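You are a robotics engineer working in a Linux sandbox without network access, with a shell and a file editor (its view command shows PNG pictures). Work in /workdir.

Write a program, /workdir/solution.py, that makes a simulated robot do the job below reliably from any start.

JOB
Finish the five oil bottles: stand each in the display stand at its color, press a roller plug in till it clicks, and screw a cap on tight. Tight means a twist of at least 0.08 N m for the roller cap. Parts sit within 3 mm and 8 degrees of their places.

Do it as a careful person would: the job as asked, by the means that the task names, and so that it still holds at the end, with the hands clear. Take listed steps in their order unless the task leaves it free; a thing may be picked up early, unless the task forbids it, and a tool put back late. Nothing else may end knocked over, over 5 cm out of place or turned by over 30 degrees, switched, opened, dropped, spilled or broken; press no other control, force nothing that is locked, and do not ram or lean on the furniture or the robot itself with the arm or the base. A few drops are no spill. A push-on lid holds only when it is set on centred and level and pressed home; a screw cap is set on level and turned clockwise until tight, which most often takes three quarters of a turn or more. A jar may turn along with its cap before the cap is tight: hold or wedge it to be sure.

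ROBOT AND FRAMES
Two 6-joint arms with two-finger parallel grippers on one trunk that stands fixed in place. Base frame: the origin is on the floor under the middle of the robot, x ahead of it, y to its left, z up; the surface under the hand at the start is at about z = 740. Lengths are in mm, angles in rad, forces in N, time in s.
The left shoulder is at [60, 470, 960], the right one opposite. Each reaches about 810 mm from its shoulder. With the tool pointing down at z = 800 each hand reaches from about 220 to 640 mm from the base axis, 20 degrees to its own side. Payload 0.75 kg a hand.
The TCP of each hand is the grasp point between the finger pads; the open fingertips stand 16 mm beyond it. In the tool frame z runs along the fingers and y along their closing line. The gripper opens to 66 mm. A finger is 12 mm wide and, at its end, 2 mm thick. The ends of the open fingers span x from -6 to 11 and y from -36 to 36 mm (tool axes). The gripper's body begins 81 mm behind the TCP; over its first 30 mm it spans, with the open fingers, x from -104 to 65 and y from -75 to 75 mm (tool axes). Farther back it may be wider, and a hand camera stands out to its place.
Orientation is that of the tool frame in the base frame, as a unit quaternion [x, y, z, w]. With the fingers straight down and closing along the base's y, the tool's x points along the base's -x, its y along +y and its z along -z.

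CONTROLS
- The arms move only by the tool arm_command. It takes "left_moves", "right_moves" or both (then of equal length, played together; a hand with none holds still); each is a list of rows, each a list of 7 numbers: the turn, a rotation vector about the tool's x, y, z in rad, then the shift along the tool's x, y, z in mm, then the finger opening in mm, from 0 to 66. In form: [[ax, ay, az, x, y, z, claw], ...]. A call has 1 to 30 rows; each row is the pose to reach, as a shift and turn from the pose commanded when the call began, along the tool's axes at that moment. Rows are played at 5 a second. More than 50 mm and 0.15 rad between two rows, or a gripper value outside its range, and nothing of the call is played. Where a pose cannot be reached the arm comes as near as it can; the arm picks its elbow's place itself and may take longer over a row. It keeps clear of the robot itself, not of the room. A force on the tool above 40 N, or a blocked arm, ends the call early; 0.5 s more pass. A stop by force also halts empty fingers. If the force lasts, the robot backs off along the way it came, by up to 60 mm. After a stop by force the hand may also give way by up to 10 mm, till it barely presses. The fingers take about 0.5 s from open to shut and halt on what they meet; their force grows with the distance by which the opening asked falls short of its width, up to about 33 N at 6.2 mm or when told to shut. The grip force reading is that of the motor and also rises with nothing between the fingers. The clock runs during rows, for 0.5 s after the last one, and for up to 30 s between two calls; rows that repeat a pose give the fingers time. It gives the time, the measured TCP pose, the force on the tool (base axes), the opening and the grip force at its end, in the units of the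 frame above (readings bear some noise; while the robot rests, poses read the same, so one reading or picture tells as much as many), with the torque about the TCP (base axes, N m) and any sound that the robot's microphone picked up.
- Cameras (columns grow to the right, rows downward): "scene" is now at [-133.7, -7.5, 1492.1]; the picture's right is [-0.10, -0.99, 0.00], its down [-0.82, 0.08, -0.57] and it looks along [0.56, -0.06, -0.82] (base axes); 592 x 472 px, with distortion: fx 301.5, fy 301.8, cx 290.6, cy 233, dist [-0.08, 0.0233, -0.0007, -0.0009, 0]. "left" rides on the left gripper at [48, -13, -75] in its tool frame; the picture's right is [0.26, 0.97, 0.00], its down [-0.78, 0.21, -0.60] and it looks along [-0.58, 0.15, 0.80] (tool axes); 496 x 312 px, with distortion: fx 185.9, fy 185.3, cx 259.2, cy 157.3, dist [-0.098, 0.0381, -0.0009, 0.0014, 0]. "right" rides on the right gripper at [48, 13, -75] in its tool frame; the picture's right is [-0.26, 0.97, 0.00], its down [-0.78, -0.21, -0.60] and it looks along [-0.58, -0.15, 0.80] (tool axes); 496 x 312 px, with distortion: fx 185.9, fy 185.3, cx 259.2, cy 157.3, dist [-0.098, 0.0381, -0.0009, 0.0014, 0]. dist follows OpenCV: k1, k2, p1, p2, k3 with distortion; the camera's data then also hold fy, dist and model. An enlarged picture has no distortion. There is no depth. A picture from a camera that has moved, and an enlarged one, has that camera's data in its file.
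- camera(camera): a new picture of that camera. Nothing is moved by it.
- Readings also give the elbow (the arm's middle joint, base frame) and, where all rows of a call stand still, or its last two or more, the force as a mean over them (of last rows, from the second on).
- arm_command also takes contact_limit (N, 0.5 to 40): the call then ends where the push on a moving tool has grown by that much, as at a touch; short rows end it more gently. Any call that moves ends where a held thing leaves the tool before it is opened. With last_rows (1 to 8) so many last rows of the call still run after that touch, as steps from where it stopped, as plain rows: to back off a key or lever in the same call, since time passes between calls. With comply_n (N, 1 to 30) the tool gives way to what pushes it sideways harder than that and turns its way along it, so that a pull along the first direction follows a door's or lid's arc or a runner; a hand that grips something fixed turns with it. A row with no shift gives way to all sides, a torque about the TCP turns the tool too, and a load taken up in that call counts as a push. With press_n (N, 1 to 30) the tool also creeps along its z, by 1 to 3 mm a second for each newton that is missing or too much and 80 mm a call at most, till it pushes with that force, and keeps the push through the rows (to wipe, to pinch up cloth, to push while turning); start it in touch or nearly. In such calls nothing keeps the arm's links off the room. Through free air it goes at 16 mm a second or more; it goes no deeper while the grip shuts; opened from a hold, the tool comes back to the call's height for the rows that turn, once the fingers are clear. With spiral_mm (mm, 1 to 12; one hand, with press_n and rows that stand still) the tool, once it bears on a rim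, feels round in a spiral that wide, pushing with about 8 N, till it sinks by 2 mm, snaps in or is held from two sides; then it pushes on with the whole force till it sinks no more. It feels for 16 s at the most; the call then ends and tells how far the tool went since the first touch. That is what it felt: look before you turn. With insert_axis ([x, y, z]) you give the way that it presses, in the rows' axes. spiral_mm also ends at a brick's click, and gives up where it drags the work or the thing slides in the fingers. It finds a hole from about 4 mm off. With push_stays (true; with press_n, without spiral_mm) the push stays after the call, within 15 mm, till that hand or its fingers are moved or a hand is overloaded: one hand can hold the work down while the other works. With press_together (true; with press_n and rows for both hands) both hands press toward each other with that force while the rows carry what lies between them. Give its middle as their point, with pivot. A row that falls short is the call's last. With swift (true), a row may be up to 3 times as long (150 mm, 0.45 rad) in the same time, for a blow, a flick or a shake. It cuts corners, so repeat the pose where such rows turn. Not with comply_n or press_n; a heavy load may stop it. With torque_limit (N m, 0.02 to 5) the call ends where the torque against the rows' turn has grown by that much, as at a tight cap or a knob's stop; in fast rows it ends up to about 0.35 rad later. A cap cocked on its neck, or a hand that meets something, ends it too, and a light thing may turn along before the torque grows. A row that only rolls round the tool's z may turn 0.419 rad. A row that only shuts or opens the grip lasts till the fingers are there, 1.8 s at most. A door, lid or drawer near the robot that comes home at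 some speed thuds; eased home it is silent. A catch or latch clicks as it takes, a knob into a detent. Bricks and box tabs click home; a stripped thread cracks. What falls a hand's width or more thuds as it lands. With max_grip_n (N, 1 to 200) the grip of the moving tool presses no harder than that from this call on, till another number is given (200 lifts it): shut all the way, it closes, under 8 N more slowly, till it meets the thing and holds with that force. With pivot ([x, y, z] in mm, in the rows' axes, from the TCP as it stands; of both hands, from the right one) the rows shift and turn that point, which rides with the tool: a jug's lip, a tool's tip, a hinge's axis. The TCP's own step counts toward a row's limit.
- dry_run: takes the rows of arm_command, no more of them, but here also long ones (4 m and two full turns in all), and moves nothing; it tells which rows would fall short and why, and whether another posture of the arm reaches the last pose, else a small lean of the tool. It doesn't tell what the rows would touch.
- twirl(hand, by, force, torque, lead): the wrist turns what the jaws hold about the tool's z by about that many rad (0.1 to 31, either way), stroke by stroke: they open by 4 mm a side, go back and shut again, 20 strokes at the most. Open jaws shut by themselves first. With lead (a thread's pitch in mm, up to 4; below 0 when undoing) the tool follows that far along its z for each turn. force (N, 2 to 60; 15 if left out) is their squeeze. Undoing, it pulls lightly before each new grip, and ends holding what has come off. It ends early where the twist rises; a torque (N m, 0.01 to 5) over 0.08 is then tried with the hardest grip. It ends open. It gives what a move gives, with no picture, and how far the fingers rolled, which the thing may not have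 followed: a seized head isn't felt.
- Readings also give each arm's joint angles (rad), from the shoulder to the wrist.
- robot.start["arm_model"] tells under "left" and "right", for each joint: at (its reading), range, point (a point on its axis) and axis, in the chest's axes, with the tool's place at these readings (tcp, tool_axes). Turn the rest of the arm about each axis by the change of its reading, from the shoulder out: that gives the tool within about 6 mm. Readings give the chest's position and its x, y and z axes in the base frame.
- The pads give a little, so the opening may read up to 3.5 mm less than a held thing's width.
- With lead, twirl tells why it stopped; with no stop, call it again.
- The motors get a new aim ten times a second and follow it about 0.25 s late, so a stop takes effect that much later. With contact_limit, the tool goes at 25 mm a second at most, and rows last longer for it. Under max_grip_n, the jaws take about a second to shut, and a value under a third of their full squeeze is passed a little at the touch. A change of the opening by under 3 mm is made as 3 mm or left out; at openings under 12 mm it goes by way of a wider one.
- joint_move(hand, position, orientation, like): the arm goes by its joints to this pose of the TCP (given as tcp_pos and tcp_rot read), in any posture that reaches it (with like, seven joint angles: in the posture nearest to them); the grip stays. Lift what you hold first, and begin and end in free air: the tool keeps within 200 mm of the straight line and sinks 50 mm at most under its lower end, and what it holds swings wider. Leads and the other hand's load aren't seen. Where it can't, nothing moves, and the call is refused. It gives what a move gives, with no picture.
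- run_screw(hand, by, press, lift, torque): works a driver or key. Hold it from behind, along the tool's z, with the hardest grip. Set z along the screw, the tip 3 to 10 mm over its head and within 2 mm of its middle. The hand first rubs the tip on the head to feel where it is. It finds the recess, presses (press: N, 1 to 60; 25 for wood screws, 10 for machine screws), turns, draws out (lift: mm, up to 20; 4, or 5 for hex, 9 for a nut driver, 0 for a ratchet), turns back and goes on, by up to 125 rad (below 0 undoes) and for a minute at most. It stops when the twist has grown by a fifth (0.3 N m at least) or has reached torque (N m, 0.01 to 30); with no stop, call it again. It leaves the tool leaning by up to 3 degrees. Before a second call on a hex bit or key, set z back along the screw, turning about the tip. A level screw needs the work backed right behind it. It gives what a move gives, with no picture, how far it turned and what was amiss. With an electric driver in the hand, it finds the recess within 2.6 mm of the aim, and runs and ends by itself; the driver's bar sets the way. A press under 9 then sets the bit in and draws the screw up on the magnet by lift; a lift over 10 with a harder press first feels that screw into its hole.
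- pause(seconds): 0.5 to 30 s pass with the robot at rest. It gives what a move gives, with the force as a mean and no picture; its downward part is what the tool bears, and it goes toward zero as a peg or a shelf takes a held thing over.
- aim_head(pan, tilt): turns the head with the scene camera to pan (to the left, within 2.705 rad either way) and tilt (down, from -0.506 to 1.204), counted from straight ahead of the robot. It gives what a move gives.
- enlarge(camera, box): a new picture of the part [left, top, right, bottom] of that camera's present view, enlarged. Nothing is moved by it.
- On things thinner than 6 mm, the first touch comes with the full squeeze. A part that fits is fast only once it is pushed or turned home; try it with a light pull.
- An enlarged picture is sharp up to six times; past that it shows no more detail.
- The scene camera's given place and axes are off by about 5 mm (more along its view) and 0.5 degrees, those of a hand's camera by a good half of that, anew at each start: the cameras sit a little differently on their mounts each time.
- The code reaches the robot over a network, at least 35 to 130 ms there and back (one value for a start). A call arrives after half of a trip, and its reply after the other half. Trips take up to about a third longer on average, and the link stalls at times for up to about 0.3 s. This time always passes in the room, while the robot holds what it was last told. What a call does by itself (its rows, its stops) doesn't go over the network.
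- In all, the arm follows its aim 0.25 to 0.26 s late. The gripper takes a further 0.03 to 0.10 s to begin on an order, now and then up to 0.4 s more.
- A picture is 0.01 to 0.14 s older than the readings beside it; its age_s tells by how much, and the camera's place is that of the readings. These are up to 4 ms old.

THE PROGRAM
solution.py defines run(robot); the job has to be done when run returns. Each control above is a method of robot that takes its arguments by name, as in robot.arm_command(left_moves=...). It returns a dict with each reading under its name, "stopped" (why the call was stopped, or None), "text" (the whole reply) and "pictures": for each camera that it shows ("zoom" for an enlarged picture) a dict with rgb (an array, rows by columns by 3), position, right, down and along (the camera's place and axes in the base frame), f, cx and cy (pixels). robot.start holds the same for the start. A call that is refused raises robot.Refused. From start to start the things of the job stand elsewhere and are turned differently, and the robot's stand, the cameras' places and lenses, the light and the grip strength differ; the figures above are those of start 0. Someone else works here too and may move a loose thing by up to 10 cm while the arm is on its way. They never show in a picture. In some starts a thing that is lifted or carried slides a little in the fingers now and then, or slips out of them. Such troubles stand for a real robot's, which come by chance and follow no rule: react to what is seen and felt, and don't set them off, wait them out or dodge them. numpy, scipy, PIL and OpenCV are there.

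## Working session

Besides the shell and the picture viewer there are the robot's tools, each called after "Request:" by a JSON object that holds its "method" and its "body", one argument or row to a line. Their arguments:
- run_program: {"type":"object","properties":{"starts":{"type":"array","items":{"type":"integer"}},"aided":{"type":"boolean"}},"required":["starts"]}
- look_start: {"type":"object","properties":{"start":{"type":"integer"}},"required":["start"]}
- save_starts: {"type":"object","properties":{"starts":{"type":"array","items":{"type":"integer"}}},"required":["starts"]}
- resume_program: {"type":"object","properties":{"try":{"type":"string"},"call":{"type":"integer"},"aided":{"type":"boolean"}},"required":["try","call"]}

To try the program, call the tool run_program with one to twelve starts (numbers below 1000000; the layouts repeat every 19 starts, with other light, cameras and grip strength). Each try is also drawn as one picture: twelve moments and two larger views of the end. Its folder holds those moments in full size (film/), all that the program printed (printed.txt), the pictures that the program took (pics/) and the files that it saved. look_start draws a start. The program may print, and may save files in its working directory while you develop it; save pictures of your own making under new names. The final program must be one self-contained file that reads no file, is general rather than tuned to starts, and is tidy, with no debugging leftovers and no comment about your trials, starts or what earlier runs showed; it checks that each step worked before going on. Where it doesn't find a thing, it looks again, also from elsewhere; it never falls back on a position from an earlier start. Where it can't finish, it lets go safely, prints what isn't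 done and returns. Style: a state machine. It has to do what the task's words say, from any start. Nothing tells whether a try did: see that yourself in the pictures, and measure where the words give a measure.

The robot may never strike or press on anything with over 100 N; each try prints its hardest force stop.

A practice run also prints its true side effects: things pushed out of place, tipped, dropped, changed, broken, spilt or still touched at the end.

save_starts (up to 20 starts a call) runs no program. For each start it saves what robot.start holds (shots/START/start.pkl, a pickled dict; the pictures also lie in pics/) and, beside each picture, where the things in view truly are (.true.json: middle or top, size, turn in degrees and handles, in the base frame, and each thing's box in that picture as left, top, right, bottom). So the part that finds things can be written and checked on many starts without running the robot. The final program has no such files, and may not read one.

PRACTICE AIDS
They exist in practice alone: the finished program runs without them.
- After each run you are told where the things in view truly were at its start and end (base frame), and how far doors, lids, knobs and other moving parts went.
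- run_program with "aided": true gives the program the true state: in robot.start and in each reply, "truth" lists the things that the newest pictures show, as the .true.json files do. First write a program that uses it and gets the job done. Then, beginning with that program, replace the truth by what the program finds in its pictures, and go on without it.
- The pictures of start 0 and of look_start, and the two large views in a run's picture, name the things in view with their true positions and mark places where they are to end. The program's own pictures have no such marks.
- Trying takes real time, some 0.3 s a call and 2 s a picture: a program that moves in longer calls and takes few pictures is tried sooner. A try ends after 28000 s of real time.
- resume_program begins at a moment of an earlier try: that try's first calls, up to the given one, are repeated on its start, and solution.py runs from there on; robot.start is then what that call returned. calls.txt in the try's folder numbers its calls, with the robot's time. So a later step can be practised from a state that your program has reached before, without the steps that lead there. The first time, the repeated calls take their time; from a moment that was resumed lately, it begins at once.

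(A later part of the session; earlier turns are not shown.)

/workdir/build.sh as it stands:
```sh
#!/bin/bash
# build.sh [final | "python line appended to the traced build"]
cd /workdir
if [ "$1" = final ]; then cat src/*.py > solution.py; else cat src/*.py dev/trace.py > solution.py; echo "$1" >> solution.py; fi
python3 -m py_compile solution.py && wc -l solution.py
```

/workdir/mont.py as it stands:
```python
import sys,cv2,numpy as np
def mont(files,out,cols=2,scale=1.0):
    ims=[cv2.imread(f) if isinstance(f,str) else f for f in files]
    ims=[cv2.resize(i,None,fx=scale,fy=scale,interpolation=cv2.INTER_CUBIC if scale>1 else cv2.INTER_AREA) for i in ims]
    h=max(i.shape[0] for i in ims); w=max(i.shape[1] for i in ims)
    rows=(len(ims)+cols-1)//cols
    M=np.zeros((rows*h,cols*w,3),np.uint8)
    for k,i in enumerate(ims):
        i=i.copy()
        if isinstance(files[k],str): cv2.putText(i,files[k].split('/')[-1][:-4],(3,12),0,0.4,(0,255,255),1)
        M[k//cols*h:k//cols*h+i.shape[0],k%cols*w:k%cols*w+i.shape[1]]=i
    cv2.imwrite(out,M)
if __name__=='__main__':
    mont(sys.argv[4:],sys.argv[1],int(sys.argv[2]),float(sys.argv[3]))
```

Request:
{"method": "run_program", "body": {
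  "starts": [200,201,202,203,204,205,206,207,208,209]
}}

```text
start 200: the program ran to its end; ended at 1880 s after 739 calls; force stops 0; side effects: none; picture: runs/038_start200/film.png
truly, at the start (base frame, mm): lavender blend bottle middle [367.0, 121.0, 787.0], turned 0.0 degrees; mint blend bottle middle [317.0, 354.0, 750.0], turned 176.0 degrees; rose blend bottle middle [258.0, 19.0, 750.0], turned 91.0 degrees; lemon blend bottle middle [327.0, 253.0, 783.0], turned -9.0 degrees; juniper blend bottle middle [303.0, 215.0, 783.0], turned 100.0 degrees; roller plug middle [328.0, -30.0, 756.0], turned -87.0 degrees; roller cap middle [397.0, -195.0, 759.0], turned -14.0 degrees; roller plug middle [324.0, -76.0, 756.0], turned 146.0 degrees; roller cap middle [402.0, -248.0, 759.0], turned -9.0 degrees; roller plug middle [301.0, -190.0, 756.0], turned 158.0 degrees; roller cap middle [415.0, -304.0, 759.0], turned 95.0 degrees; roller plug middle [352.0, -235.0, 765.0], turned 0.0 degrees; roller cap middle [574.0, -179.0, 759.0], turned -179.0 degrees; roller plug middle [352.0, -280.0, 765.0], turned 0.0 degrees; roller cap middle [552.0, -255.0, 759.0], turned -92.0 degrees; bottling board middle [437.0, -10.0, 752.0], turned -90.0 degrees
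truly, at the end (base frame, mm): lavender blend bottle middle [485.0, 85.0, 791.0], turned -175.0 degrees; mint blend bottle middle [485.0, 38.0, 791.0], turned -4.0 degrees; rose blend bottle middle [258.0, 19.0, 750.0], turned 91.0 degrees; lemon blend bottle middle [484.0, -57.0, 791.0], turned 142.0 degrees; juniper blend bottle middle [484.0, -103.0, 791.0], turned 1.0 degrees; roller cap middle [485.0, 85.0, 829.0], turned 74.0 degrees; roller cap middle [485.0, 38.0, 829.0], turned -2.0 degrees; roller cap middle [484.0, -57.0, 829.0], turned -15.0 degrees; roller plug middle [532.0, -36.0, 756.0], turned 50.0 degrees; roller cap middle [574.0, -179.0, 759.0], turned -179.0 degrees; roller plug middle [546.0, 102.0, 756.0], turned 143.0 degrees; roller cap middle [552.0, -255.0, 759.0], turned -92.0 degrees
no plug within reach is left for place 1
Not done: place 1 has no plug; place 3 has no bottle

start 201: the program ran to its end; ended at 1715 s after 693 calls; force stops 0; side effects: none; picture: runs/038_start201/film.png
truly, at the start (base frame, mm): lavender blend bottle middle [306.0, 99.0, 750.0], turned -92.0 degrees; mint blend bottle middle [418.0, 294.0, 774.0], turned -15.0 degrees; rose blend bottle middle [356.0, 6.0, 783.0], turned 145.0 degrees; lemon blend bottle middle [372.0, 195.0, 783.0], turned -65.0 degrees; juniper blend bottle middle [417.0, 119.0, 787.0], turned 36.0 degrees; roller plug middle [315.0, -157.0, 747.0], turned 135.0 degrees; roller cap middle [464.0, -195.0, 759.0], turned 38.0 degrees; roller plug middle [362.0, -219.0, 756.0], turned 127.0 degrees; roller cap middle [487.0, -285.0, 765.0], turned 0.0 degrees; roller plug middle [402.0, -240.0, 765.0], turned 0.0 degrees; roller cap middle [487.0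, -335.0, 765.0], turned 0.0 degrees; roller plug middle [370.0, -260.0, 756.0], turned -82.0 degrees; roller cap middle [557.0, -235.0, 765.0], turned 0.0 degrees; roller plug middle [349.0, -302.0, 756.0], turned 177.0 degrees; roller cap middle [604.0, -286.0, 759.0], turned 97.0 degrees; bottling board middle [487.0, -60.0, 752.0], turned -90.0 degrees
truly, at the end (base frame, mm): lavender blend bottle middle [529.0, 29.0, 791.0], turned 46.0 degrees; mint blend bottle middle [529.0, -18.0, 791.0], turned -67.0 degrees; rose blend bottle middle [528.0, -65.0, 791.0], turned -16.0 degrees; lemon blend bottle middle [528.0, -112.0, 791.0], turned -118.0 degrees; juniper blend bottle middle [528.0, -159.0, 791.0], turned 11.0 degrees; roller plug middle [529.0, -18.0, 830.0], turned -150.0 degrees; roller cap middle [529.0, 29.0, 829.0], turned 15.0 degrees; roller cap middle [529.0, -18.0, 829.0], turned -109.0 degrees; roller cap middle [528.0, -65.0, 829.0], turned 0.0 degrees; roller cap middle [528.0, -112.0, 829.0], turned -175.0 degrees; roller cap middle [528.0, -159.0, 829.0], turned 116.0 degrees
All five bottles stand at their colours, plugged and capped.

start 202: the program ran to its end; ended at 1700 s after 733 calls; force stops 0; side effects: none; picture: runs/038_start202/film.png
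truly, at the start (base frame, mm): lavender blend bottle middle [386.0, -65.0, 783.0], turned -128.0 degrees; mint blend bottle middle [372.0, 199.0, 750.0], turned 179.0 degrees; rose blend bottle middle [384.0, -106.0, 783.0], turned 21.0 degrees; lemon blend bottle middle [371.0, 121.0, 783.0], turned 63.0 degrees; juniper blend bottle middle [451.0, -11.0, 783.0], turned 175.0 degrees; roller plug middle [369.0, -216.0, 756.0], turned 14.0 degrees; roller cap middle [500.0, -313.0, 759.0], turned 36.0 degrees; roller plug middle [324.0, -299.0, 747.0], turned -126.0 degrees; roller cap middle [510.0, -378.0, 759.0], turned 100.0 degrees; roller plug middle [425.0, -318.0, 756.0], turned -8.0 degrees; roller cap middle [495.0, -420.0, 759.0], turned -27.0 degrees; roller plug middle [430.0, -380.0, 756.0], turned 146.0 degrees; roller cap middle [596.0, -311.0, 759.0], turned 55.0 degrees; roller plug middle [431.0, -412.0, 756.0], turned -136.0 degrees; roller cap middle [599.0, -374.0, 759.0], turned -66.0 degrees; bottling board middle [487.0, -160.0, 752.0], turned -90.0 degrees
truly, at the end (base frame, mm): lavender blend bottle middle [534.0, -69.0, 791.0], turned 88.0 degrees; mint blend bottle middle [534.0, -116.0, 791.0], turned -84.0 degrees; rose blend bottle middle [534.0, -163.0, 791.0], turned -175.0 degrees; lemon blend bottle middle [534.0, -210.0, 791.0], turned 6.0 degrees; juniper blend bottle middle [534.0, -257.0, 791.0], turned 120.0 degrees; roller cap middle [534.0, -116.0, 829.0], turned -10.0 degrees; roller cap middle [534.0, -210.0, 829.0], turned 146.0 degrees; roller cap middle [534.0, -69.0, 829.0], turned 23.0 degrees; roller cap middle [535.0, -257.0, 829.0], turned 123.0 degrees; roller cap middle [534.0, -163.0, 829.0], turned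 43.0 degrees
All five bottles stand at their colours, plugged and capped.

start 203: the program ran to its end; ended at 1754 s after 728 calls; force stops 0; side effects: none; picture: runs/038_start203/film.png
truly, at the start (base frame, mm): lavender blend bottle middle [367.0, 121.0, 787.0], turned 0.0 degrees; mint blend bottle middle [376.0, 344.0, 750.0], turned -180.0 degrees; rose blend bottle middle [393.0, 29.0, 783.0], turned -92.0 degrees; lemon blend bottle middle [314.0, 249.0, 783.0], turned 108.0 degrees; juniper blend bottle middle [283.0, 152.0, 774.0], turned 17.0 degrees; roller plug middle [384.0, -102.0, 756.0], turned 46.0 degrees; roller cap middle [437.0, -185.0, 765.0], turned 0.0 degrees; roller plug middle [409.0, -137.0, 756.0], turned 109.0 degrees; roller cap middle [437.0, -235.0, 765.0], turned 0.0 degrees; roller plug middle [403.0, -195.0, 756.0], turned -15.0 degrees; roller cap middle [437.0, -285.0, 765.0], turned 0.0 degrees; roller plug middle [352.0, -235.0, 765.0], turned 0.0 degrees; roller cap middle [540.0, -182.0, 759.0], turned -172.0 degrees; roller plug middle [385.0, -352.0, 747.0], turned -87.0 degrees; roller cap middle [633.0, -312.0, 750.0], turned 144.0 degrees; bottling board middle [437.0, -10.0, 752.0], turned -90.0 degrees
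truly, at the end (base frame, mm): lavender blend bottle middle [494.0, 74.0, 791.0], turned -115.0 degrees; mint blend bottle middle [490.0, 27.0, 791.0], turned -23.0 degrees; rose blend bottle middle [488.0, -19.0, 791.0], turned -134.0 degrees; lemon blend bottle middle [485.0, -67.0, 791.0], turned 169.0 degrees; juniper blend bottle middle [482.0, -114.0, 791.0], turned -92.0 degrees; roller cap middle [485.0, -67.0, 829.0], turned -88.0 degrees; roller cap middle [488.0, -19.0, 829.0], turned -125.0 degrees; roller cap middle [490.0, 27.0, 829.0], turned 19.0 degrees; roller cap middle [494.0, 74.0, 829.0], turned -10.0 degrees; roller cap middle [482.0, -114.0, 829.0], turned 43.0 degrees
check: the stand is not where it was
All five bottles stand at their colours, plugged and capped.

start 204: the program ran to its end; ended at 1719 s after 726 calls; force stops 0; side effects: none; picture: runs/038_start204/film.png
truly, at the start (base frame, mm): lavender blend bottle middle [423.0, 75.0, 783.0], turned 24.0 degrees; mint blend bottle middle [480.0, 251.0, 783.0], turned -81.0 degrees; rose blend bottle middle [420.0, -27.0, 783.0], turned -114.0 degrees; lemon blend bottle middle [383.0, 151.0, 774.0], turned 166.0 degrees; juniper blend bottle middle [424.0, 112.0, 783.0], turned 104.0 degrees; roller plug middle [463.0, -99.0, 756.0], turned -51.0 degrees; roller cap middle [537.0, -235.0, 765.0], turned 0.0 degrees; roller plug middle [372.0, -156.0, 747.0], turned 112.0 degrees; roller cap middle [498.0, -283.0, 759.0], turned 132.0 degrees; roller plug middle [409.0, -237.0, 756.0], turned 67.0 degrees; roller cap middle [525.0, -414.0, 750.0], turned -157.0 degrees; roller plug middle [403.0, -269.0, 756.0], turned 1.0 degrees; roller cap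 middle [607.0, -235.0, 765.0], turned 0.0 degrees; roller plug middle [359.0, -339.0, 747.0], turned -168.0 degrees; roller cap middle [599.0, -274.0, 759.0], turned 50.0 degrees; bottling board middle [537.0, -60.0, 752.0], turned -90.0 degrees
truly, at the end (base frame, mm): lavender blend bottle middle [576.0, 34.0, 791.0], turned -158.0 degrees; mint blend bottle middle [576.0, -13.0, 791.0], turned 119.0 degrees; rose blend bottle middle [576.0, -60.0, 791.0], turned -125.0 degrees; lemon blend bottle middle [575.0, -107.0, 791.0], turned 74.0 degrees; juniper blend bottle middle [575.0, -154.0, 791.0], turned -24.0 degrees; roller cap middle [576.0, -13.0, 829.0], turned -109.0 degrees; roller cap middle [575.0, -107.0, 829.0], turned 38.0 degrees; roller cap middle [576.0, 34.0, 829.0], turned 9.0 degrees; roller cap middle [576.0, -60.0, 829.0], turned -72.0 degrees; roller cap middle [575.0, -154.0, 829.0], turned 30.0 degrees
All five bottles stand at their colours, plugged and capped.

start 205: the program ran to its end; ended at 1991 s after 820 calls; force stops 0; side effects: none; picture: runs/038_start205/film.png
truly, at the start (base frame, mm): lavender blend bottle middle [212.0, 99.0, 750.0], turned -89.0 degrees; mint blend bottle middle [293.0, 289.0, 774.0], turned -57.0 degrees; rose blend bottle middle [235.0, 41.0, 774.0], turned -175.0 degrees; lemon blend bottle middle [212.0, 192.0, 750.0], turned 94.0 degrees; juniper blend bottle middle [317.0, 119.0, 787.0], turned 36.0 degrees; roller plug middle [213.0, -96.0, 747.0], turned -35.0 degrees; roller cap middle [360.0, -205.0, 759.0], turned 23.0 degrees; roller plug middle [264.0, -206.0, 756.0], turned 144.0 degrees; roller cap middle [387.0, -285.0, 765.0], turned 0.0 degrees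; roller plug middle [302.0, -240.0, 765.0], turned 0.0 degrees; roller cap middle [405.0, -346.0, 759.0], turned -31.0 degrees; roller plug middle [302.0, -285.0, 765.0], turned 0.0 degrees; roller cap middle [497.0, -177.0, 759.0], turned 86.0 degrees; roller plug middle [344.0, -324.0, 756.0], turned -2.0 degrees; roller cap middle [452.0, -266.0, 759.0], turned -175.0 degrees; bottling board middle [387.0, -60.0, 752.0], turned -90.0 degrees
truly, at the end (base frame, mm): lavender blend bottle middle [433.0, 35.0, 791.0], turned 104.0 degrees; mint blend bottle middle [434.0, -12.0, 791.0], turned -81.0 degrees; rose blend bottle middle [435.0, -59.0, 791.0], turned -113.0 degrees; lemon blend bottle middle [435.0, -106.0, 791.0], turned -134.0 degrees; juniper blend bottle middle [436.0, -153.0, 791.0], turned -38.0 degrees; roller plug middle [436.0, -153.0, 830.0], turned -173.0 degrees; roller cap middle [433.0, 35.0, 829.0], turned 23.0 degrees; roller cap middle [434.0, -12.0, 829.0], turned 169.0 degrees; roller cap middle [435.0, -59.0, 829.0], turned 51.0 degrees; roller plug middle [435.0, -106.0, 830.0], turned -178.0 degrees; roller cap middle [435.0, -106.0, 829.0], turned 56.0 degrees; roller cap middle [436.0, -153.0, 829.0], turned 56.0 degrees
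grasp: the left arm fell short of its aim
All five bottles stand at their colours, plugged and capped.

start 206: the program ran to its end; ended at 1959 s after 811 calls; force stops 0; side effects: none; picture: runs/038_start206/film.png
truly, at the start (base frame, mm): lavender blend bottle middle [302.0, 24.0, 750.0], turned 89.0 degrees; mint blend bottle middle [411.0, 272.0, 774.0], turned -17.0 degrees; rose blend bottle middle [356.0, -26.0, 783.0], turned -113.0 degrees; lemon blend bottle middle [305.0, 200.0, 750.0], turned 86.0 degrees; juniper blend bottle middle [359.0, 87.0, 783.0], turned 61.0 degrees; roller plug middle [466.0, -168.0, 756.0], turned -79.0 degrees; roller cap middle [487.0, -235.0, 765.0], turned 0.0 degrees; roller plug middle [402.0, -195.0, 765.0], turned 0.0 degrees; roller cap middle [487.0, -285.0, 765.0], turned 0.0 degrees; roller plug middle [306.0, -213.0, 747.0], turned -92.0 degrees; roller cap middle [487.0, -335.0, 765.0], turned 0.0 degrees; roller plug middle [307.0, -304.0, 747.0], turned 1.0 degrees; roller cap middle [575.0, -213.0, 759.0], turned -121.0 degrees; roller plug middle [393.0, -393.0, 747.0], turned 167.0 degrees; roller cap middle [552.0, -315.0, 759.0], turned 74.0 degrees; bottling board middle [487.0, -60.0, 752.0], turned -90.0 degrees
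truly, at the end (base frame, mm): lavender blend bottle middle [531.0, 36.0, 791.0], turned -106.0 degrees; mint blend bottle middle [531.0, -12.0, 791.0], turned 67.0 degrees; rose blend bottle middle [530.0, -59.0, 791.0], turned -110.0 degrees; lemon blend bottle middle [529.0, -106.0, 791.0], turned -133.0 degrees; juniper blend bottle middle [529.0, -153.0, 791.0], turned -83.0 degrees; roller cap middle [531.0, -12.0, 829.0], turned -167.0 degrees; roller cap middle [531.0, 36.0, 829.0], turned 32.0 degrees; roller cap middle [530.0, -59.0, 829.0], turned -149.0 degrees; roller cap middle [529.0, -153.0, 829.0], turned 21.0 degrees; roller cap middle [529.0, -106.0, 829.0], turned 40.0 degrees
carry: the plug does not sit in the fingers as expected
All five bottles stand at their colours, plugged and capped.

start 207: the program ran to its end; ended at 1865 s after 761 calls; force stops 0; side effects: none; picture: runs/038_start207/film.png
truly, at the start (base frame, mm): lavender blend bottle middle [251.0, 77.0, 750.0], turned 85.0 degrees; mint blend bottle middle [260.0, 182.0, 750.0], turned -90.0 degrees; rose blend bottle middle [419.0, 46.0, 783.0], turned 29.0 degrees; lemon blend bottle middle [310.0, 144.0, 783.0], turned -97.0 degrees; juniper blend bottle middle [367.0, 119.0, 787.0], turned 36.0 degrees; roller plug middle [384.0, -99.0, 756.0], turned 86.0 degrees; roller cap middle [456.0, -213.0, 759.0], turned -62.0 degrees; roller plug middle [381.0, -165.0, 756.0], turned -125.0 degrees; roller cap middle [452.0, -284.0, 759.0], turned 122.0 degrees; roller plug middle [305.0, -252.0, 756.0], turned 111.0 degrees; roller cap middle [437.0, -335.0, 765.0], turned 0.0 degrees; roller plug middle [384.0, -284.0, 756.0], turned -59.0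 degrees; roller cap middle [515.0, -226.0, 759.0], turned 144.0 degrees; roller plug middle [404.0, -389.0, 747.0], turned 97.0 degrees; roller cap middle [606.0, -312.0, 750.0], turned -14.0 degrees; bottling board middle [437.0, -60.0, 752.0], turned -90.0 degrees
truly, at the end (base frame, mm): lavender blend bottle middle [480.0, 32.0, 791.0], turned -159.0 degrees; mint blend bottle middle [478.0, -16.0, 791.0], turned -97.0 degrees; rose blend bottle middle [476.0, -62.0, 791.0], turned -86.0 degrees; lemon blend bottle middle [474.0, -110.0, 791.0], turned 144.0 degrees; juniper blend bottle middle [472.0, -157.0, 791.0], turned 19.0 degrees; roller cap middle [472.0, -157.0, 829.0], turned 55.0 degrees; roller cap middle [480.0, 32.0, 829.0], turned -10.0 degrees; roller cap middle [478.0, -16.0, 829.0], turned -122.0 degrees; roller cap middle [474.0, -110.0, 829.0], turned 43.0 degrees; roller cap middle [476.0, -62.0, 829.0], turned 155.0 degrees
check: the stand is not where it was
All five bottles stand at their colours, plugged and capped.

start 208: the program ran to its end; ended at 2065 s after 878 calls; force stops 0; side effects: none; picture: runs/038_start208/film.png
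truly, at the start (base frame, mm): lavender blend bottle middle [516.0, 106.0, 783.0], turned 108.0 degrees; mint blend bottle middle [499.0, 268.0, 783.0], turned 102.0 degrees; rose blend bottle middle [417.0, 61.0, 783.0], turned -53.0 degrees; lemon blend bottle middle [467.0, 217.0, 787.0], turned 27.0 degrees; juniper blend bottle middle [370.0, 144.0, 774.0], turned 70.0 degrees; roller plug middle [442.0, -45.0, 756.0], turned 103.0 degrees; roller cap middle [537.0, -185.0, 765.0], turned 0.0 degrees; roller cap middle [563.0, -227.0, 759.0], turned 88.0 degrees; roller plug middle [403.0, -167.0, 756.0], turned -34.0 degrees; roller cap middle [537.0, -285.0, 765.0], turned 0.0 degrees; roller plug middle [401.0, -232.0, 756.0], turned -168.0 degrees; roller cap middle [672.0, -190.0, 759.0], turned -28.0 degrees; roller plug middle [366.0, -255.0, 747.0], turned -82.0 degrees; roller cap middle [663.0, -252.0, 759.0], turned -6.0 degrees; bottling board middle [537.0, -10.0, 752.0], turned -90.0 degrees; display stand middle [582.0, -10.0, 763.0], turned -90.0 degrees
truly, at the end (base frame, mm): lavender blend bottle middle [568.0, 82.0, 791.0], turned -41.0 degrees; mint blend bottle middle [567.0, 36.0, 791.0], turned -79.0 degrees; rose blend bottle middle [565.0, -11.0, 791.0], turned -65.0 degrees; lemon blend bottle middle [564.0, -58.0, 791.0], turned -39.0 degrees; juniper blend bottle middle [563.0, -105.0, 791.0], turned -55.0 degrees; roller cap middle [567.0, 36.0, 829.0], turned -29.0 degrees; roller cap middle [568.0, 82.0, 829.0], turned 16.0 degrees; roller cap middle [565.0, -11.0, 829.0], turned -73.0 degrees; roller cap middle [563.0, -105.0, 829.0], turned 13.0 degrees; roller cap middle [564.0, -58.0, 829.0], turned 25.0 degrees
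check: the stand is not where it was
All five bottles stand at their colours, plugged and capped.

start 209: the program ran to its end; ended at 1964 s after 787 calls; force stops 0; side effects: none; picture: runs/038_start209/film.png
truly, at the start (base frame, mm): lavender blend bottle middle [355.0, 134.0, 750.0], turned -88.0 degrees; mint blend bottle middle [417.0, 336.0, 774.0], turned 144.0 degrees; rose blend bottle middle [378.0, 89.0, 774.0], turned 31.0 degrees; lemon blend bottle middle [429.0, 217.0, 783.0], turned 104.0 degrees; juniper blend bottle middle [353.0, 198.0, 750.0], turned -91.0 degrees; roller plug middle [486.0, -40.0, 756.0], turned 166.0 degrees; roller cap middle [537.0, -185.0, 765.0], turned 0.0 degrees; roller plug middle [371.0, -102.0, 747.0], turned 89.0 degrees; roller cap middle [537.0, -235.0, 765.0], turned 0.0 degrees; roller plug middle [486.0, -163.0, 756.0], turned -125.0 degrees; roller cap middle [523.0, -312.0, 759.0], turned -83.0 degrees; roller plug middle [412.0, -210.0, 756.0], turned -76.0 degrees; roller cap middle [659.0, -132.0, 759.0], turned 64.0 degrees; roller plug middle [411.0, -276.0, 756.0], turned 136.0 degrees; roller cap middle [661.0, -201.0, 759.0], turned 35.0 degrees; bottling board middle [537.0, -10.0, 752.0], turned -90.0 degrees
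truly, at the end (base frame, mm): lavender blend bottle middle [581.0, 85.0, 791.0], turned -151.0 degrees; mint blend bottle middle [581.0, 38.0, 791.0], turned -44.0 degrees; rose blend bottle middle [581.0, -9.0, 791.0], turned -59.0 degrees; lemon blend bottle middle [581.0, -56.0, 791.0], turned 78.0 degrees; juniper blend bottle middle [580.0, -104.0, 791.0], turned -42.0 degrees; roller cap middle [581.0, -9.0, 829.0], turned -168.0 degrees; roller cap middle [581.0, 38.0, 829.0], turned 166.0 degrees; roller cap middle [581.0, -56.0, 829.0], turned 10.0 degrees; roller cap middle [581.0, 85.0, 829.0], turned -75.0 degrees; roller cap middle [580.0, -104.0, 829.0], turned -21.0 degrees
All five bottles stand at their colours, plugged and capped.
```

```bash
cd /workdir && cp solution.py old/final_038.py && cp -r src old/src_038 && d=runs/038_start200; ls $d; ls $d/pics | wc -l; ls $d/pics | grep png | head -80 | tr '\n' ' '; sed -n '1,12p' $d/calls.txt | cut -c1-200; cat dev/t_pics.py; cat dev/env.py
```

```text
calls.txt
film
film.png
pics
printed.txt
solution.py
710
000_left.png 000_right.png 000_scene.png 001_scene.png 002_left.png 003_right.png 010_scene.png 011_zoom.png 014_left.png 016_left.png 019_left.png 021_left.png 024_left.png 026_left.png 029_left.png 034_right.png 036_right.png 039_right.png 041_right.png 044_right.png 046_right.png 049_right.png 052_zoom.png 053_zoom.png 054_zoom.png 056_zoom.png 057_zoom.png 059_zoom.png 060_zoom.png 061_zoom.png 063_zoom.png 066_left.png 067_zoom.png 069_left.png 070_zoom.png 076_zoom.png 080_zoom.png 081_left.png 090_left.png 091_zoom.png 094_left.png 095_zoom.png 097_left.png 098_zoom.png 104_zoom.png 108_zoom.png 109_left.png 116_left.png 117_zoom.png 119_left.png 120_zoom.png 123_left.png 124_zoom.png 129_zoom.png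 132_zoom.png 133_left.png 140_left.png 141_zoom.png 144_left.png 145_zoom.png 149_left.png 150_zoom.png 156_zoom.png 158_zoom.png 159_left.png 167_left.png 168_zoom.png 171_zoom.png 172_zoom.png 173_zoom.png 175_zoom.png 176_zoom.png 177_zoom.png 178_zoom.png 179_zoom.png 180_zoom.png 184_left.png 185_zoom.png 189_zoom.png 190_zoom.png 1 0.1 s camera
2 0.1 s camera
3 0.2 s camera
4 1.0 s joint_move
5 7.6 s arm_command
6 8.4 s joint_move
7 14.2 s arm_command
8 14.2 s camera
9 17.7 s enlarge
10 24.5 s arm_command
11 24.6 s camera
12 28.5 s arm_command
import sys; sys.path.insert(0,'/workdir/dev')
from lib0 import loadpic
import cv2,numpy as np
ims=[]
for a in sys.argv[1:]:
    if not a.isdigit(): d='runs/'+a.replace('_','_start'); continue
    im=loadpic(d,int(a))['rgb'][...,::-1].astype(np.uint8); im=cv2.resize(im,(420,264),interpolation=cv2.INTER_AREA)
    s=d[-3:]+' '+a; cv2.putText(im,s,(3,16),0,.55,(0,0,0),3); cv2.putText(im,s,(3,16),0,.55,(0,255,255),1); ims.append(im)
c=min(3,len(ims))
while len(ims)%c: ims.append(ims[0]*0)
cv2.imwrite('pics/show.png',np.vstack([np.hstack(ims[i:i+c]) for i in range(0,len(ims),c)]))
import glob,sys,os
sys.path.insert(0,'/workdir'); sys.path.insert(0,'/workdir/dev')
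from lib0 import loadlog,loadpic,picmap
from mont import mont
import pickle,json
for f in sorted(glob.glob('/workdir/src/*.py')): exec(compile(open(f).read(),f,'exec'))
np.set_printoptions(precision=2,suppress=True,linewidth=220)
def Tof(r,h): return pose(Rotation.from_quat(r[h+'_tcp_rot']).as_matrix(),r[h+'_tcp_pos'])
def series(d,h='right'):
    lg=loadlog(d); st=lg[0][3]; kin=Kinematics(st['arm_model'][h],st['chest position']); c=Tof(st,h); out=[]
    class A: pass
    a=A(); a.kin=kin
    for n,name,kw,r in lg:
        if 'refused' in r: continue
        if name=='joint_move' and kw['hand']==h: c=pose(Rotation.from_quat(kw['orientation']).as_matrix(),kw['position'])
        elif name=='arm_command' and h+'_moves' in kw: c=c@to_pose(np.array(kw[h+'_moves'][-1]))
        else: continue
        q=Arm.polish(a,np.delete(r[h+'_joint angles'],2),Tof(r,h))
        if r['stopped']: c=Tof(r,h)
        out.append(dict(n=n,name=name,kw=kw,r=r,c=c,q=q,a=kin.nearest(c,q),T=Tof(r,h)))
    return kin,out
def draw(view,bench,things,im=None,col=(0,255,0),k=1):
    if im is None: im=cv2.resize(view.image[...,::-1].astype(np.uint8),None,fx=k,fy=k,interpolation=cv2.INTER_CUBIC)
    for t in things:
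        for p in visible_edges(view,bench,t.shape,t.frame,max(.7,3/k/view.scale(t.centre)))[1]:
            p=np.rint((p+.5)*k-.5).astype(int); im[p[1],p[0]]=col
    return im
def truething(t):
    sh=[s for s in PARTS if t['name'].endswith(s.name)]
    if not sh: return None
    sh=sh[0]; c=np.array(t['centre'],float)
    o=Thing(sh,lying(sh,c,(t['yaw']+(90 if sh is BOTTLE else -90))*DEG) if t['tilt']>45 else pose(None,c-UP*sh.length/2)); o.name=t['name']; return o
def survey_data(d):
    lg=loadlog(d); T={}
    for n,name,kw,r in lg:
        for t in r.get('truth',[]): T[(t['name'],tuple(np.round(np.array(t['centre'])/8)))]=t
    c=[t['centre'] for t in T.values() if 'board' in t['name']][0]
    things=[x for x in map(truething,T.values()) if x]
    zs=[View(loadpic(d,n)) for n,name,kw,r in lg if name=='enlarge']
    full=[View(loadpic(d,n)) for n,name,kw,r in lg if name=='camera' and kw['camera']=='scene'][0]
    return Bench(planar(c[0],c[1],0,749)),things,full,zs
exec(open('/workdir/dev/trace.py').read().replace("open('out.txt','w')","sys.stdout"))
def notes(d,*tags):
    for n,name,kw,r in loadlog(d):
        if name.startswith('note:') and name[5:] in tags:
            k=loads(kw); k['n']=n; k['tag']=name[5:]; k['dir']=d
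            if 'view' in k: k['view'].image=loadpic(d,k['view'].n)['rgb'].astype(np.float32)
            yield k
def label(im,s):
    cv2.putText(im,s,(3,16),0,.55,(0,0,0),3); cv2.putText(im,s,(3,16),0,.55,(0,255,255),1); return im
def truths(d):
    lg=loadlog(d); off=[k['off'] for k in notes(d,'state') if k['off'] is not None][0]
    out={}
    for n,name,kw,r in lg:
        if r.get('pictures'):
            out[n]=[t for t in map(truething,r.get('truth',[])) if t]
            for t in out[n]: t.frame=inv(off)@t.frame
    return out
Place.clicked=True
```

View /workdir/runs/038_start200/film.png

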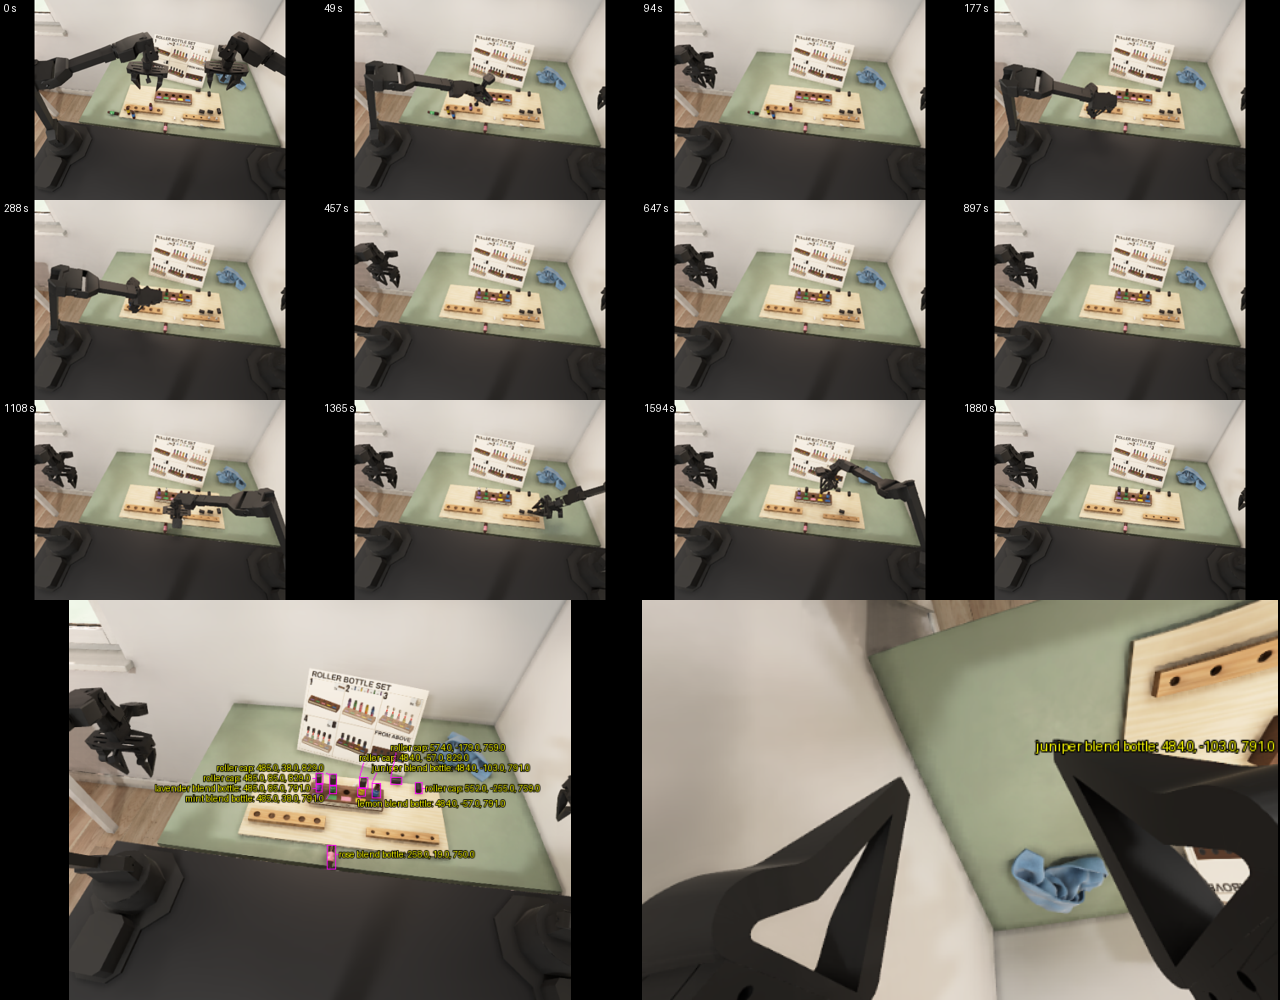

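```bash
cd /workdir && cat dev/lib0.py | head -60; d=runs/038_start200; ls $d/pics | grep png | sed 's/.png//; s/_zoom/z/; s/_left/L/; s/_right/R/; s/_scene/S/' | tr '\n' ' '
```

```text
import numpy as np, cv2, pickle, json, glob, os
from scipy.spatial.transform import Rotation as Rot
from scipy.ndimage import map_coordinates
def T_(R=None,p=None):
    T=np.eye(4)
    if R is not None: T[:3,:3]=R
    if p is not None: T[:3,3]=p
    return T
def exp6(v): return T_(Rot.from_rotvec(v[:3]).as_matrix(),v[3:6])
def log6(T): return np.r_[Rot.from_matrix(T[:3,:3]).as_rotvec(),T[:3,3]]
inv=np.linalg.inv
def loadlog(d):
    out=[]
    f=open(glob.glob(d+'/**/log.pkl',recursive=True)[0],'rb')
    while True:
        try: out.append(pickle.load(f))
        except EOFError: return out
import functools
@functools.lru_cache(None)
def picmap(d):
    fs=sorted((f for f in glob.glob(d+'/pics/*.png') if not os.path.basename(f).startswith('000_')),key=lambda f:int(os.path.basename(f).split('_')[0]))
    ns=[n for n,name,kw,r in loadlog(d) if n>0 and r.get('pictures')]
    return dict(zip(ns,fs))
def loadpic(d,n,c=None):
    f=picmap(d)[n]
    p=json.load(open(f[:-4]+'.json')); p['rgb']=cv2.imread(f)[:,:,::-1].copy(); return p
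class View:
    def __init__(s,p):
        s.rgb=p['rgb']; s.h,s.w=s.rgb.shape[:2]
        s.f=np.array([p['f'],p.get('fy',p['f'])]); s.c=np.array([p['cx'],p['cy']]); s.dist=p.get('dist')
        R=np.array([p['right'],p['down'],p['along']]).T; u,_,vt=np.linalg.svd(R)
        s.T0=T_(u@vt,p['position']); s.T=s.T0.copy()
        s.img=s.rgb.astype(np.float32)
    def projc(s,Q):
        z=np.maximum(Q[...,2],1e-3); x=Q[...,0]/z; y=Q[...,1]/z
        if s.dist is not None:
            k1,k2,p1,p2,k3=s.dist; r2=np.minimum(x*x+y*y,9); g=1+r2*(k1+r2*(k2+r2*k3))
            x,y=x*g+2*p1*x*y+p2*(r2+2*x*x),y*g+p1*(r2+2*y*y)+2*p2*x*y
        return np.stack([x,y],-1)*s.f+s.c
    def proj(s,P,T=None):
        T=s.T if T is None else T
        return s.projc((np.asarray(P,float)-T[:3,3])@T[:3,:3])
    def back(s,uv,z):
        d=np.r_[(np.array(uv)-s.c)/s.f,1]; d=s.T[:3,:3]@d; o=s.T[:3,3]; return o+d*(z-o[2])/d[2]
000L 000R 000S 001S 002L 003R 010S 011z 014L 016L 019L 021L 024L 026L 029L 034R 036R 039R 041R 044R 046R 049R 052z 053z 054z 056z 057z 059z 060z 061z 063z 066L 067z 069L 070z 076z 080z 081L 090L 091z 094L 095z 097L 098z 104z 108z 109L 116L 117z 119L 120z 123L 124z 129z 132z 133L 140L 141z 144L 145z 149L 150z 156z 158z 159L 167L 168z 171z 172z 173z 175z 176z 177z 178z 179z 180z 184L 185z 189z 190z 191z 192z 193z 194z 195z 196z 198z 201L 202z 206z 207z 208z 209z 210z 211z 212z 213z 214z 218L 219z 223z 224z 225z 226z 227z 228z 229z 230z 231z 235L 236z 239z 240z 241z 242z 243z 245z 246z 247z 248z 251L 252z 256z 257z 258z 259z 260z 261z 262z 263z 264z 268L 269z 272z 273z 274z 275z 276z 277z 278z 279z 281z 284L 285z 288z 289z 291z 292z 293z 294z 295z 296z 297z 300L 301z 305z 306z 307z 308z 309z 310z 311z 312z 313z 316L 317z 321z 322z 323z 324z 325z 326z 327z 328z 329z 332L 333z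 337z 338z 339z 340z 341z 342z 343z 344z 345z 348L 349z 353z 354z 355z 356z 357z 358z 359z 360z 361z 364L 365z 369z 370z 371z 372z 373z 374z 375z 376z 377z 380L 381z 384z 385z 386z 388z 389z 390z 391z 392z 393z 396L 397z 402R 403z 406R 407z 412z 414z 415R 416z 429R 430z 432R 433z 436R 437z 442z 445z 446R 447z 460R 461z 463R 464z 466R 467z 474z 476z 477R 478z 490R 491z 493R 494z 496R 497z 509R 510z 512R 513z 519z 521z 522R 523z 537R 538z 540R 541z 543R 544z 556R 557z 559R 560z 565z 567z 568R 569z 582R 583z 585R 586z 588R 589z 593R 594z 595z 598z 599z 600z 601z 602z 603z 604z 605z 606z 608R 609z 612R 613z 615R 616z 624z 626z 627R 628z 633R 634z 639L 657L 658z 660L 668L 669z 672R 673z 675R 676z 682z 684z 685R 686z 691R 692z 694R 710R 711z 713R 721R 722z 724R 725z 727R 728z 734z 737z 738R 739z 746R 747z 752L 773L 774z 776L 783L 784z 786L 787z 789L 790z 793L 794z 796L 797z 799L 800z 
```

```bash
cd /workdir && ./build.sh "STOP=lambda j,name: RB[0].n>1600" && python3 -c "
import cv2,numpy as np
d='runs/038_start200/pics/'
ims=[cv2.resize(cv2.imread(d+n+'.png'),(480,302)) for n in '184_left 185_zoom 202_zoom 588_right 589_zoom 593_right 594_zoom 595_zoom 609_zoom'.split()]
cv2.imwrite('pics/show.png',np.vstack([np.hstack(ims[i:i+3]) for i in (0,3,6)]))"
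```

```text
1982 solution.py
```

View /workdir/pics/show.png

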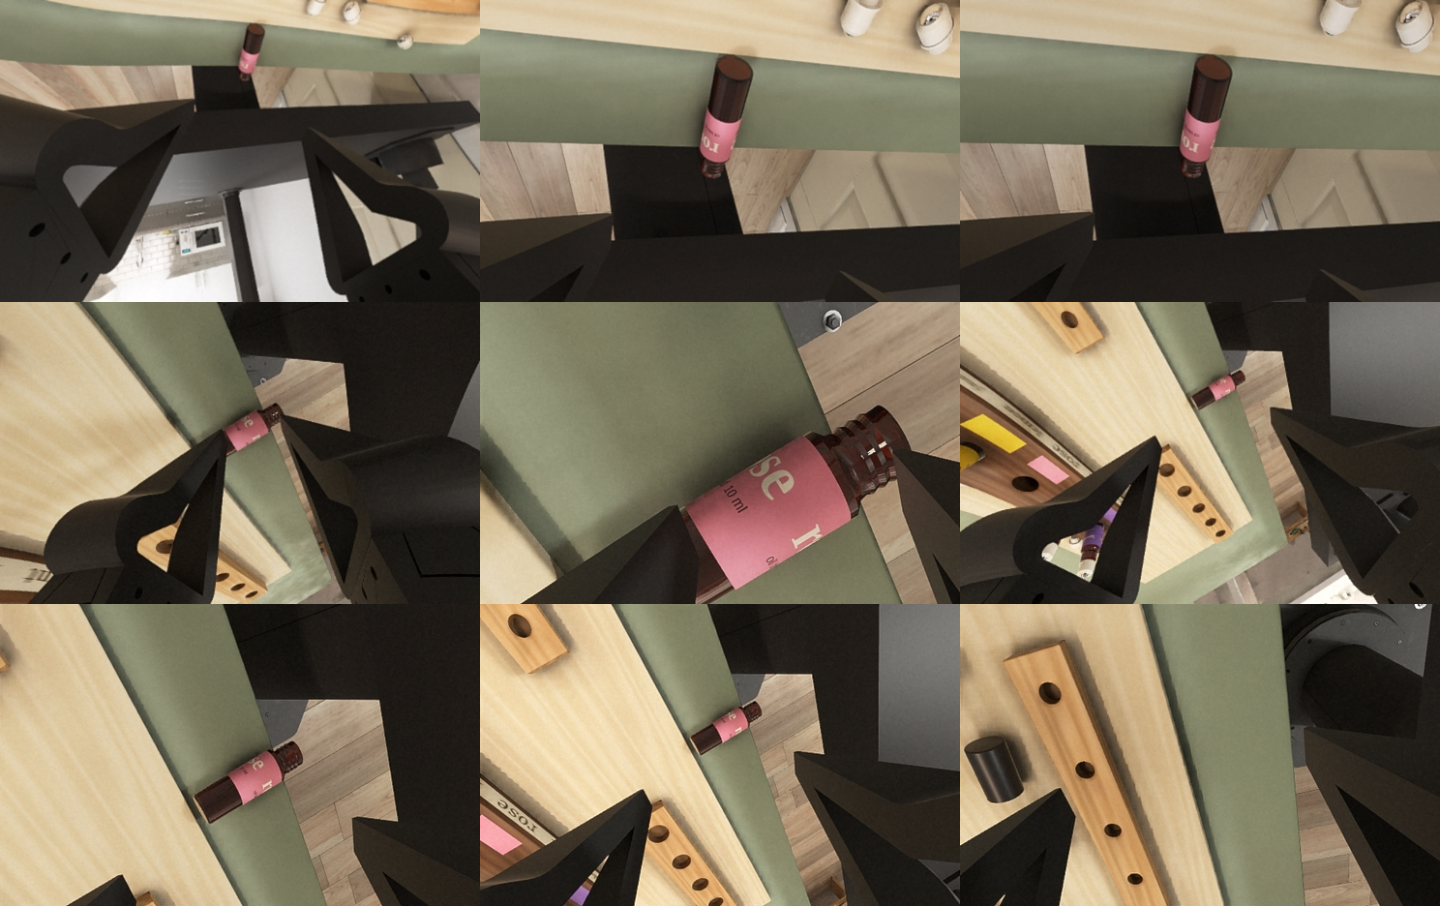

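Request:
{"method": "run_program", "body": {
  "starts": [200],
  "aided": true
}}

```text
start 200: the program ran to its end; ended at 1717 s after 682 calls; force stops 0; side effects: none; picture: runs/039_start200/film.png
truly, at the start (base frame, mm): lavender blend bottle middle [367.0, 121.0, 787.0], turned 0.0 degrees; mint blend bottle middle [317.0, 354.0, 750.0], turned 176.0 degrees; rose blend bottle middle [258.0, 19.0, 750.0], turned 91.0 degrees; lemon blend bottle middle [327.0, 253.0, 783.0], turned -9.0 degrees; juniper blend bottle middle [303.0, 215.0, 783.0], turned 100.0 degrees; roller plug middle [328.0, -30.0, 756.0], turned -87.0 degrees; roller cap middle [397.0, -195.0, 759.0], turned -14.0 degrees; roller plug middle [324.0, -76.0, 756.0], turned 146.0 degrees; roller cap middle [402.0, -248.0, 759.0], turned -9.0 degrees; roller plug middle [301.0, -190.0, 756.0], turned 158.0 degrees; roller cap middle [415.0, -304.0, 759.0], turned 95.0 degrees; roller plug middle [352.0, -235.0, 765.0], turned 0.0 degrees; roller cap middle [574.0, -179.0, 759.0], turned -179.0 degrees; roller plug middle [352.0, -280.0, 765.0], turned 0.0 degrees; roller cap middle [552.0, -255.0, 759.0], turned -92.0 degrees; bottling board middle [437.0, -10.0, 752.0], turned -90.0 degrees
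truly, at the end (base frame, mm): lavender blend bottle middle [484.0, 83.0, 791.0], turned -154.0 degrees; mint blend bottle middle [483.0, 37.0, 791.0], turned -12.0 degrees; rose blend bottle middle [482.0, -11.0, 791.0], turned 163.0 degrees; lemon blend bottle middle [481.0, -58.0, 791.0], turned 156.0 degrees; juniper blend bottle middle [479.0, -104.0, 791.0], turned -62.0 degrees; roller cap middle [481.0, -58.0, 829.0], turned -18.0 degrees; roller cap middle [482.0, -11.0, 829.0], turned 38.0 degrees; roller cap middle [483.0, 37.0, 829.0], turned -4.0 degrees; roller cap middle [479.0, -104.0, 829.0], turned 28.0 degrees; roller cap middle [484.0, 83.0, 829.0], turned 22.0 degrees
All five bottles stand at their colours, plugged and capped.
```

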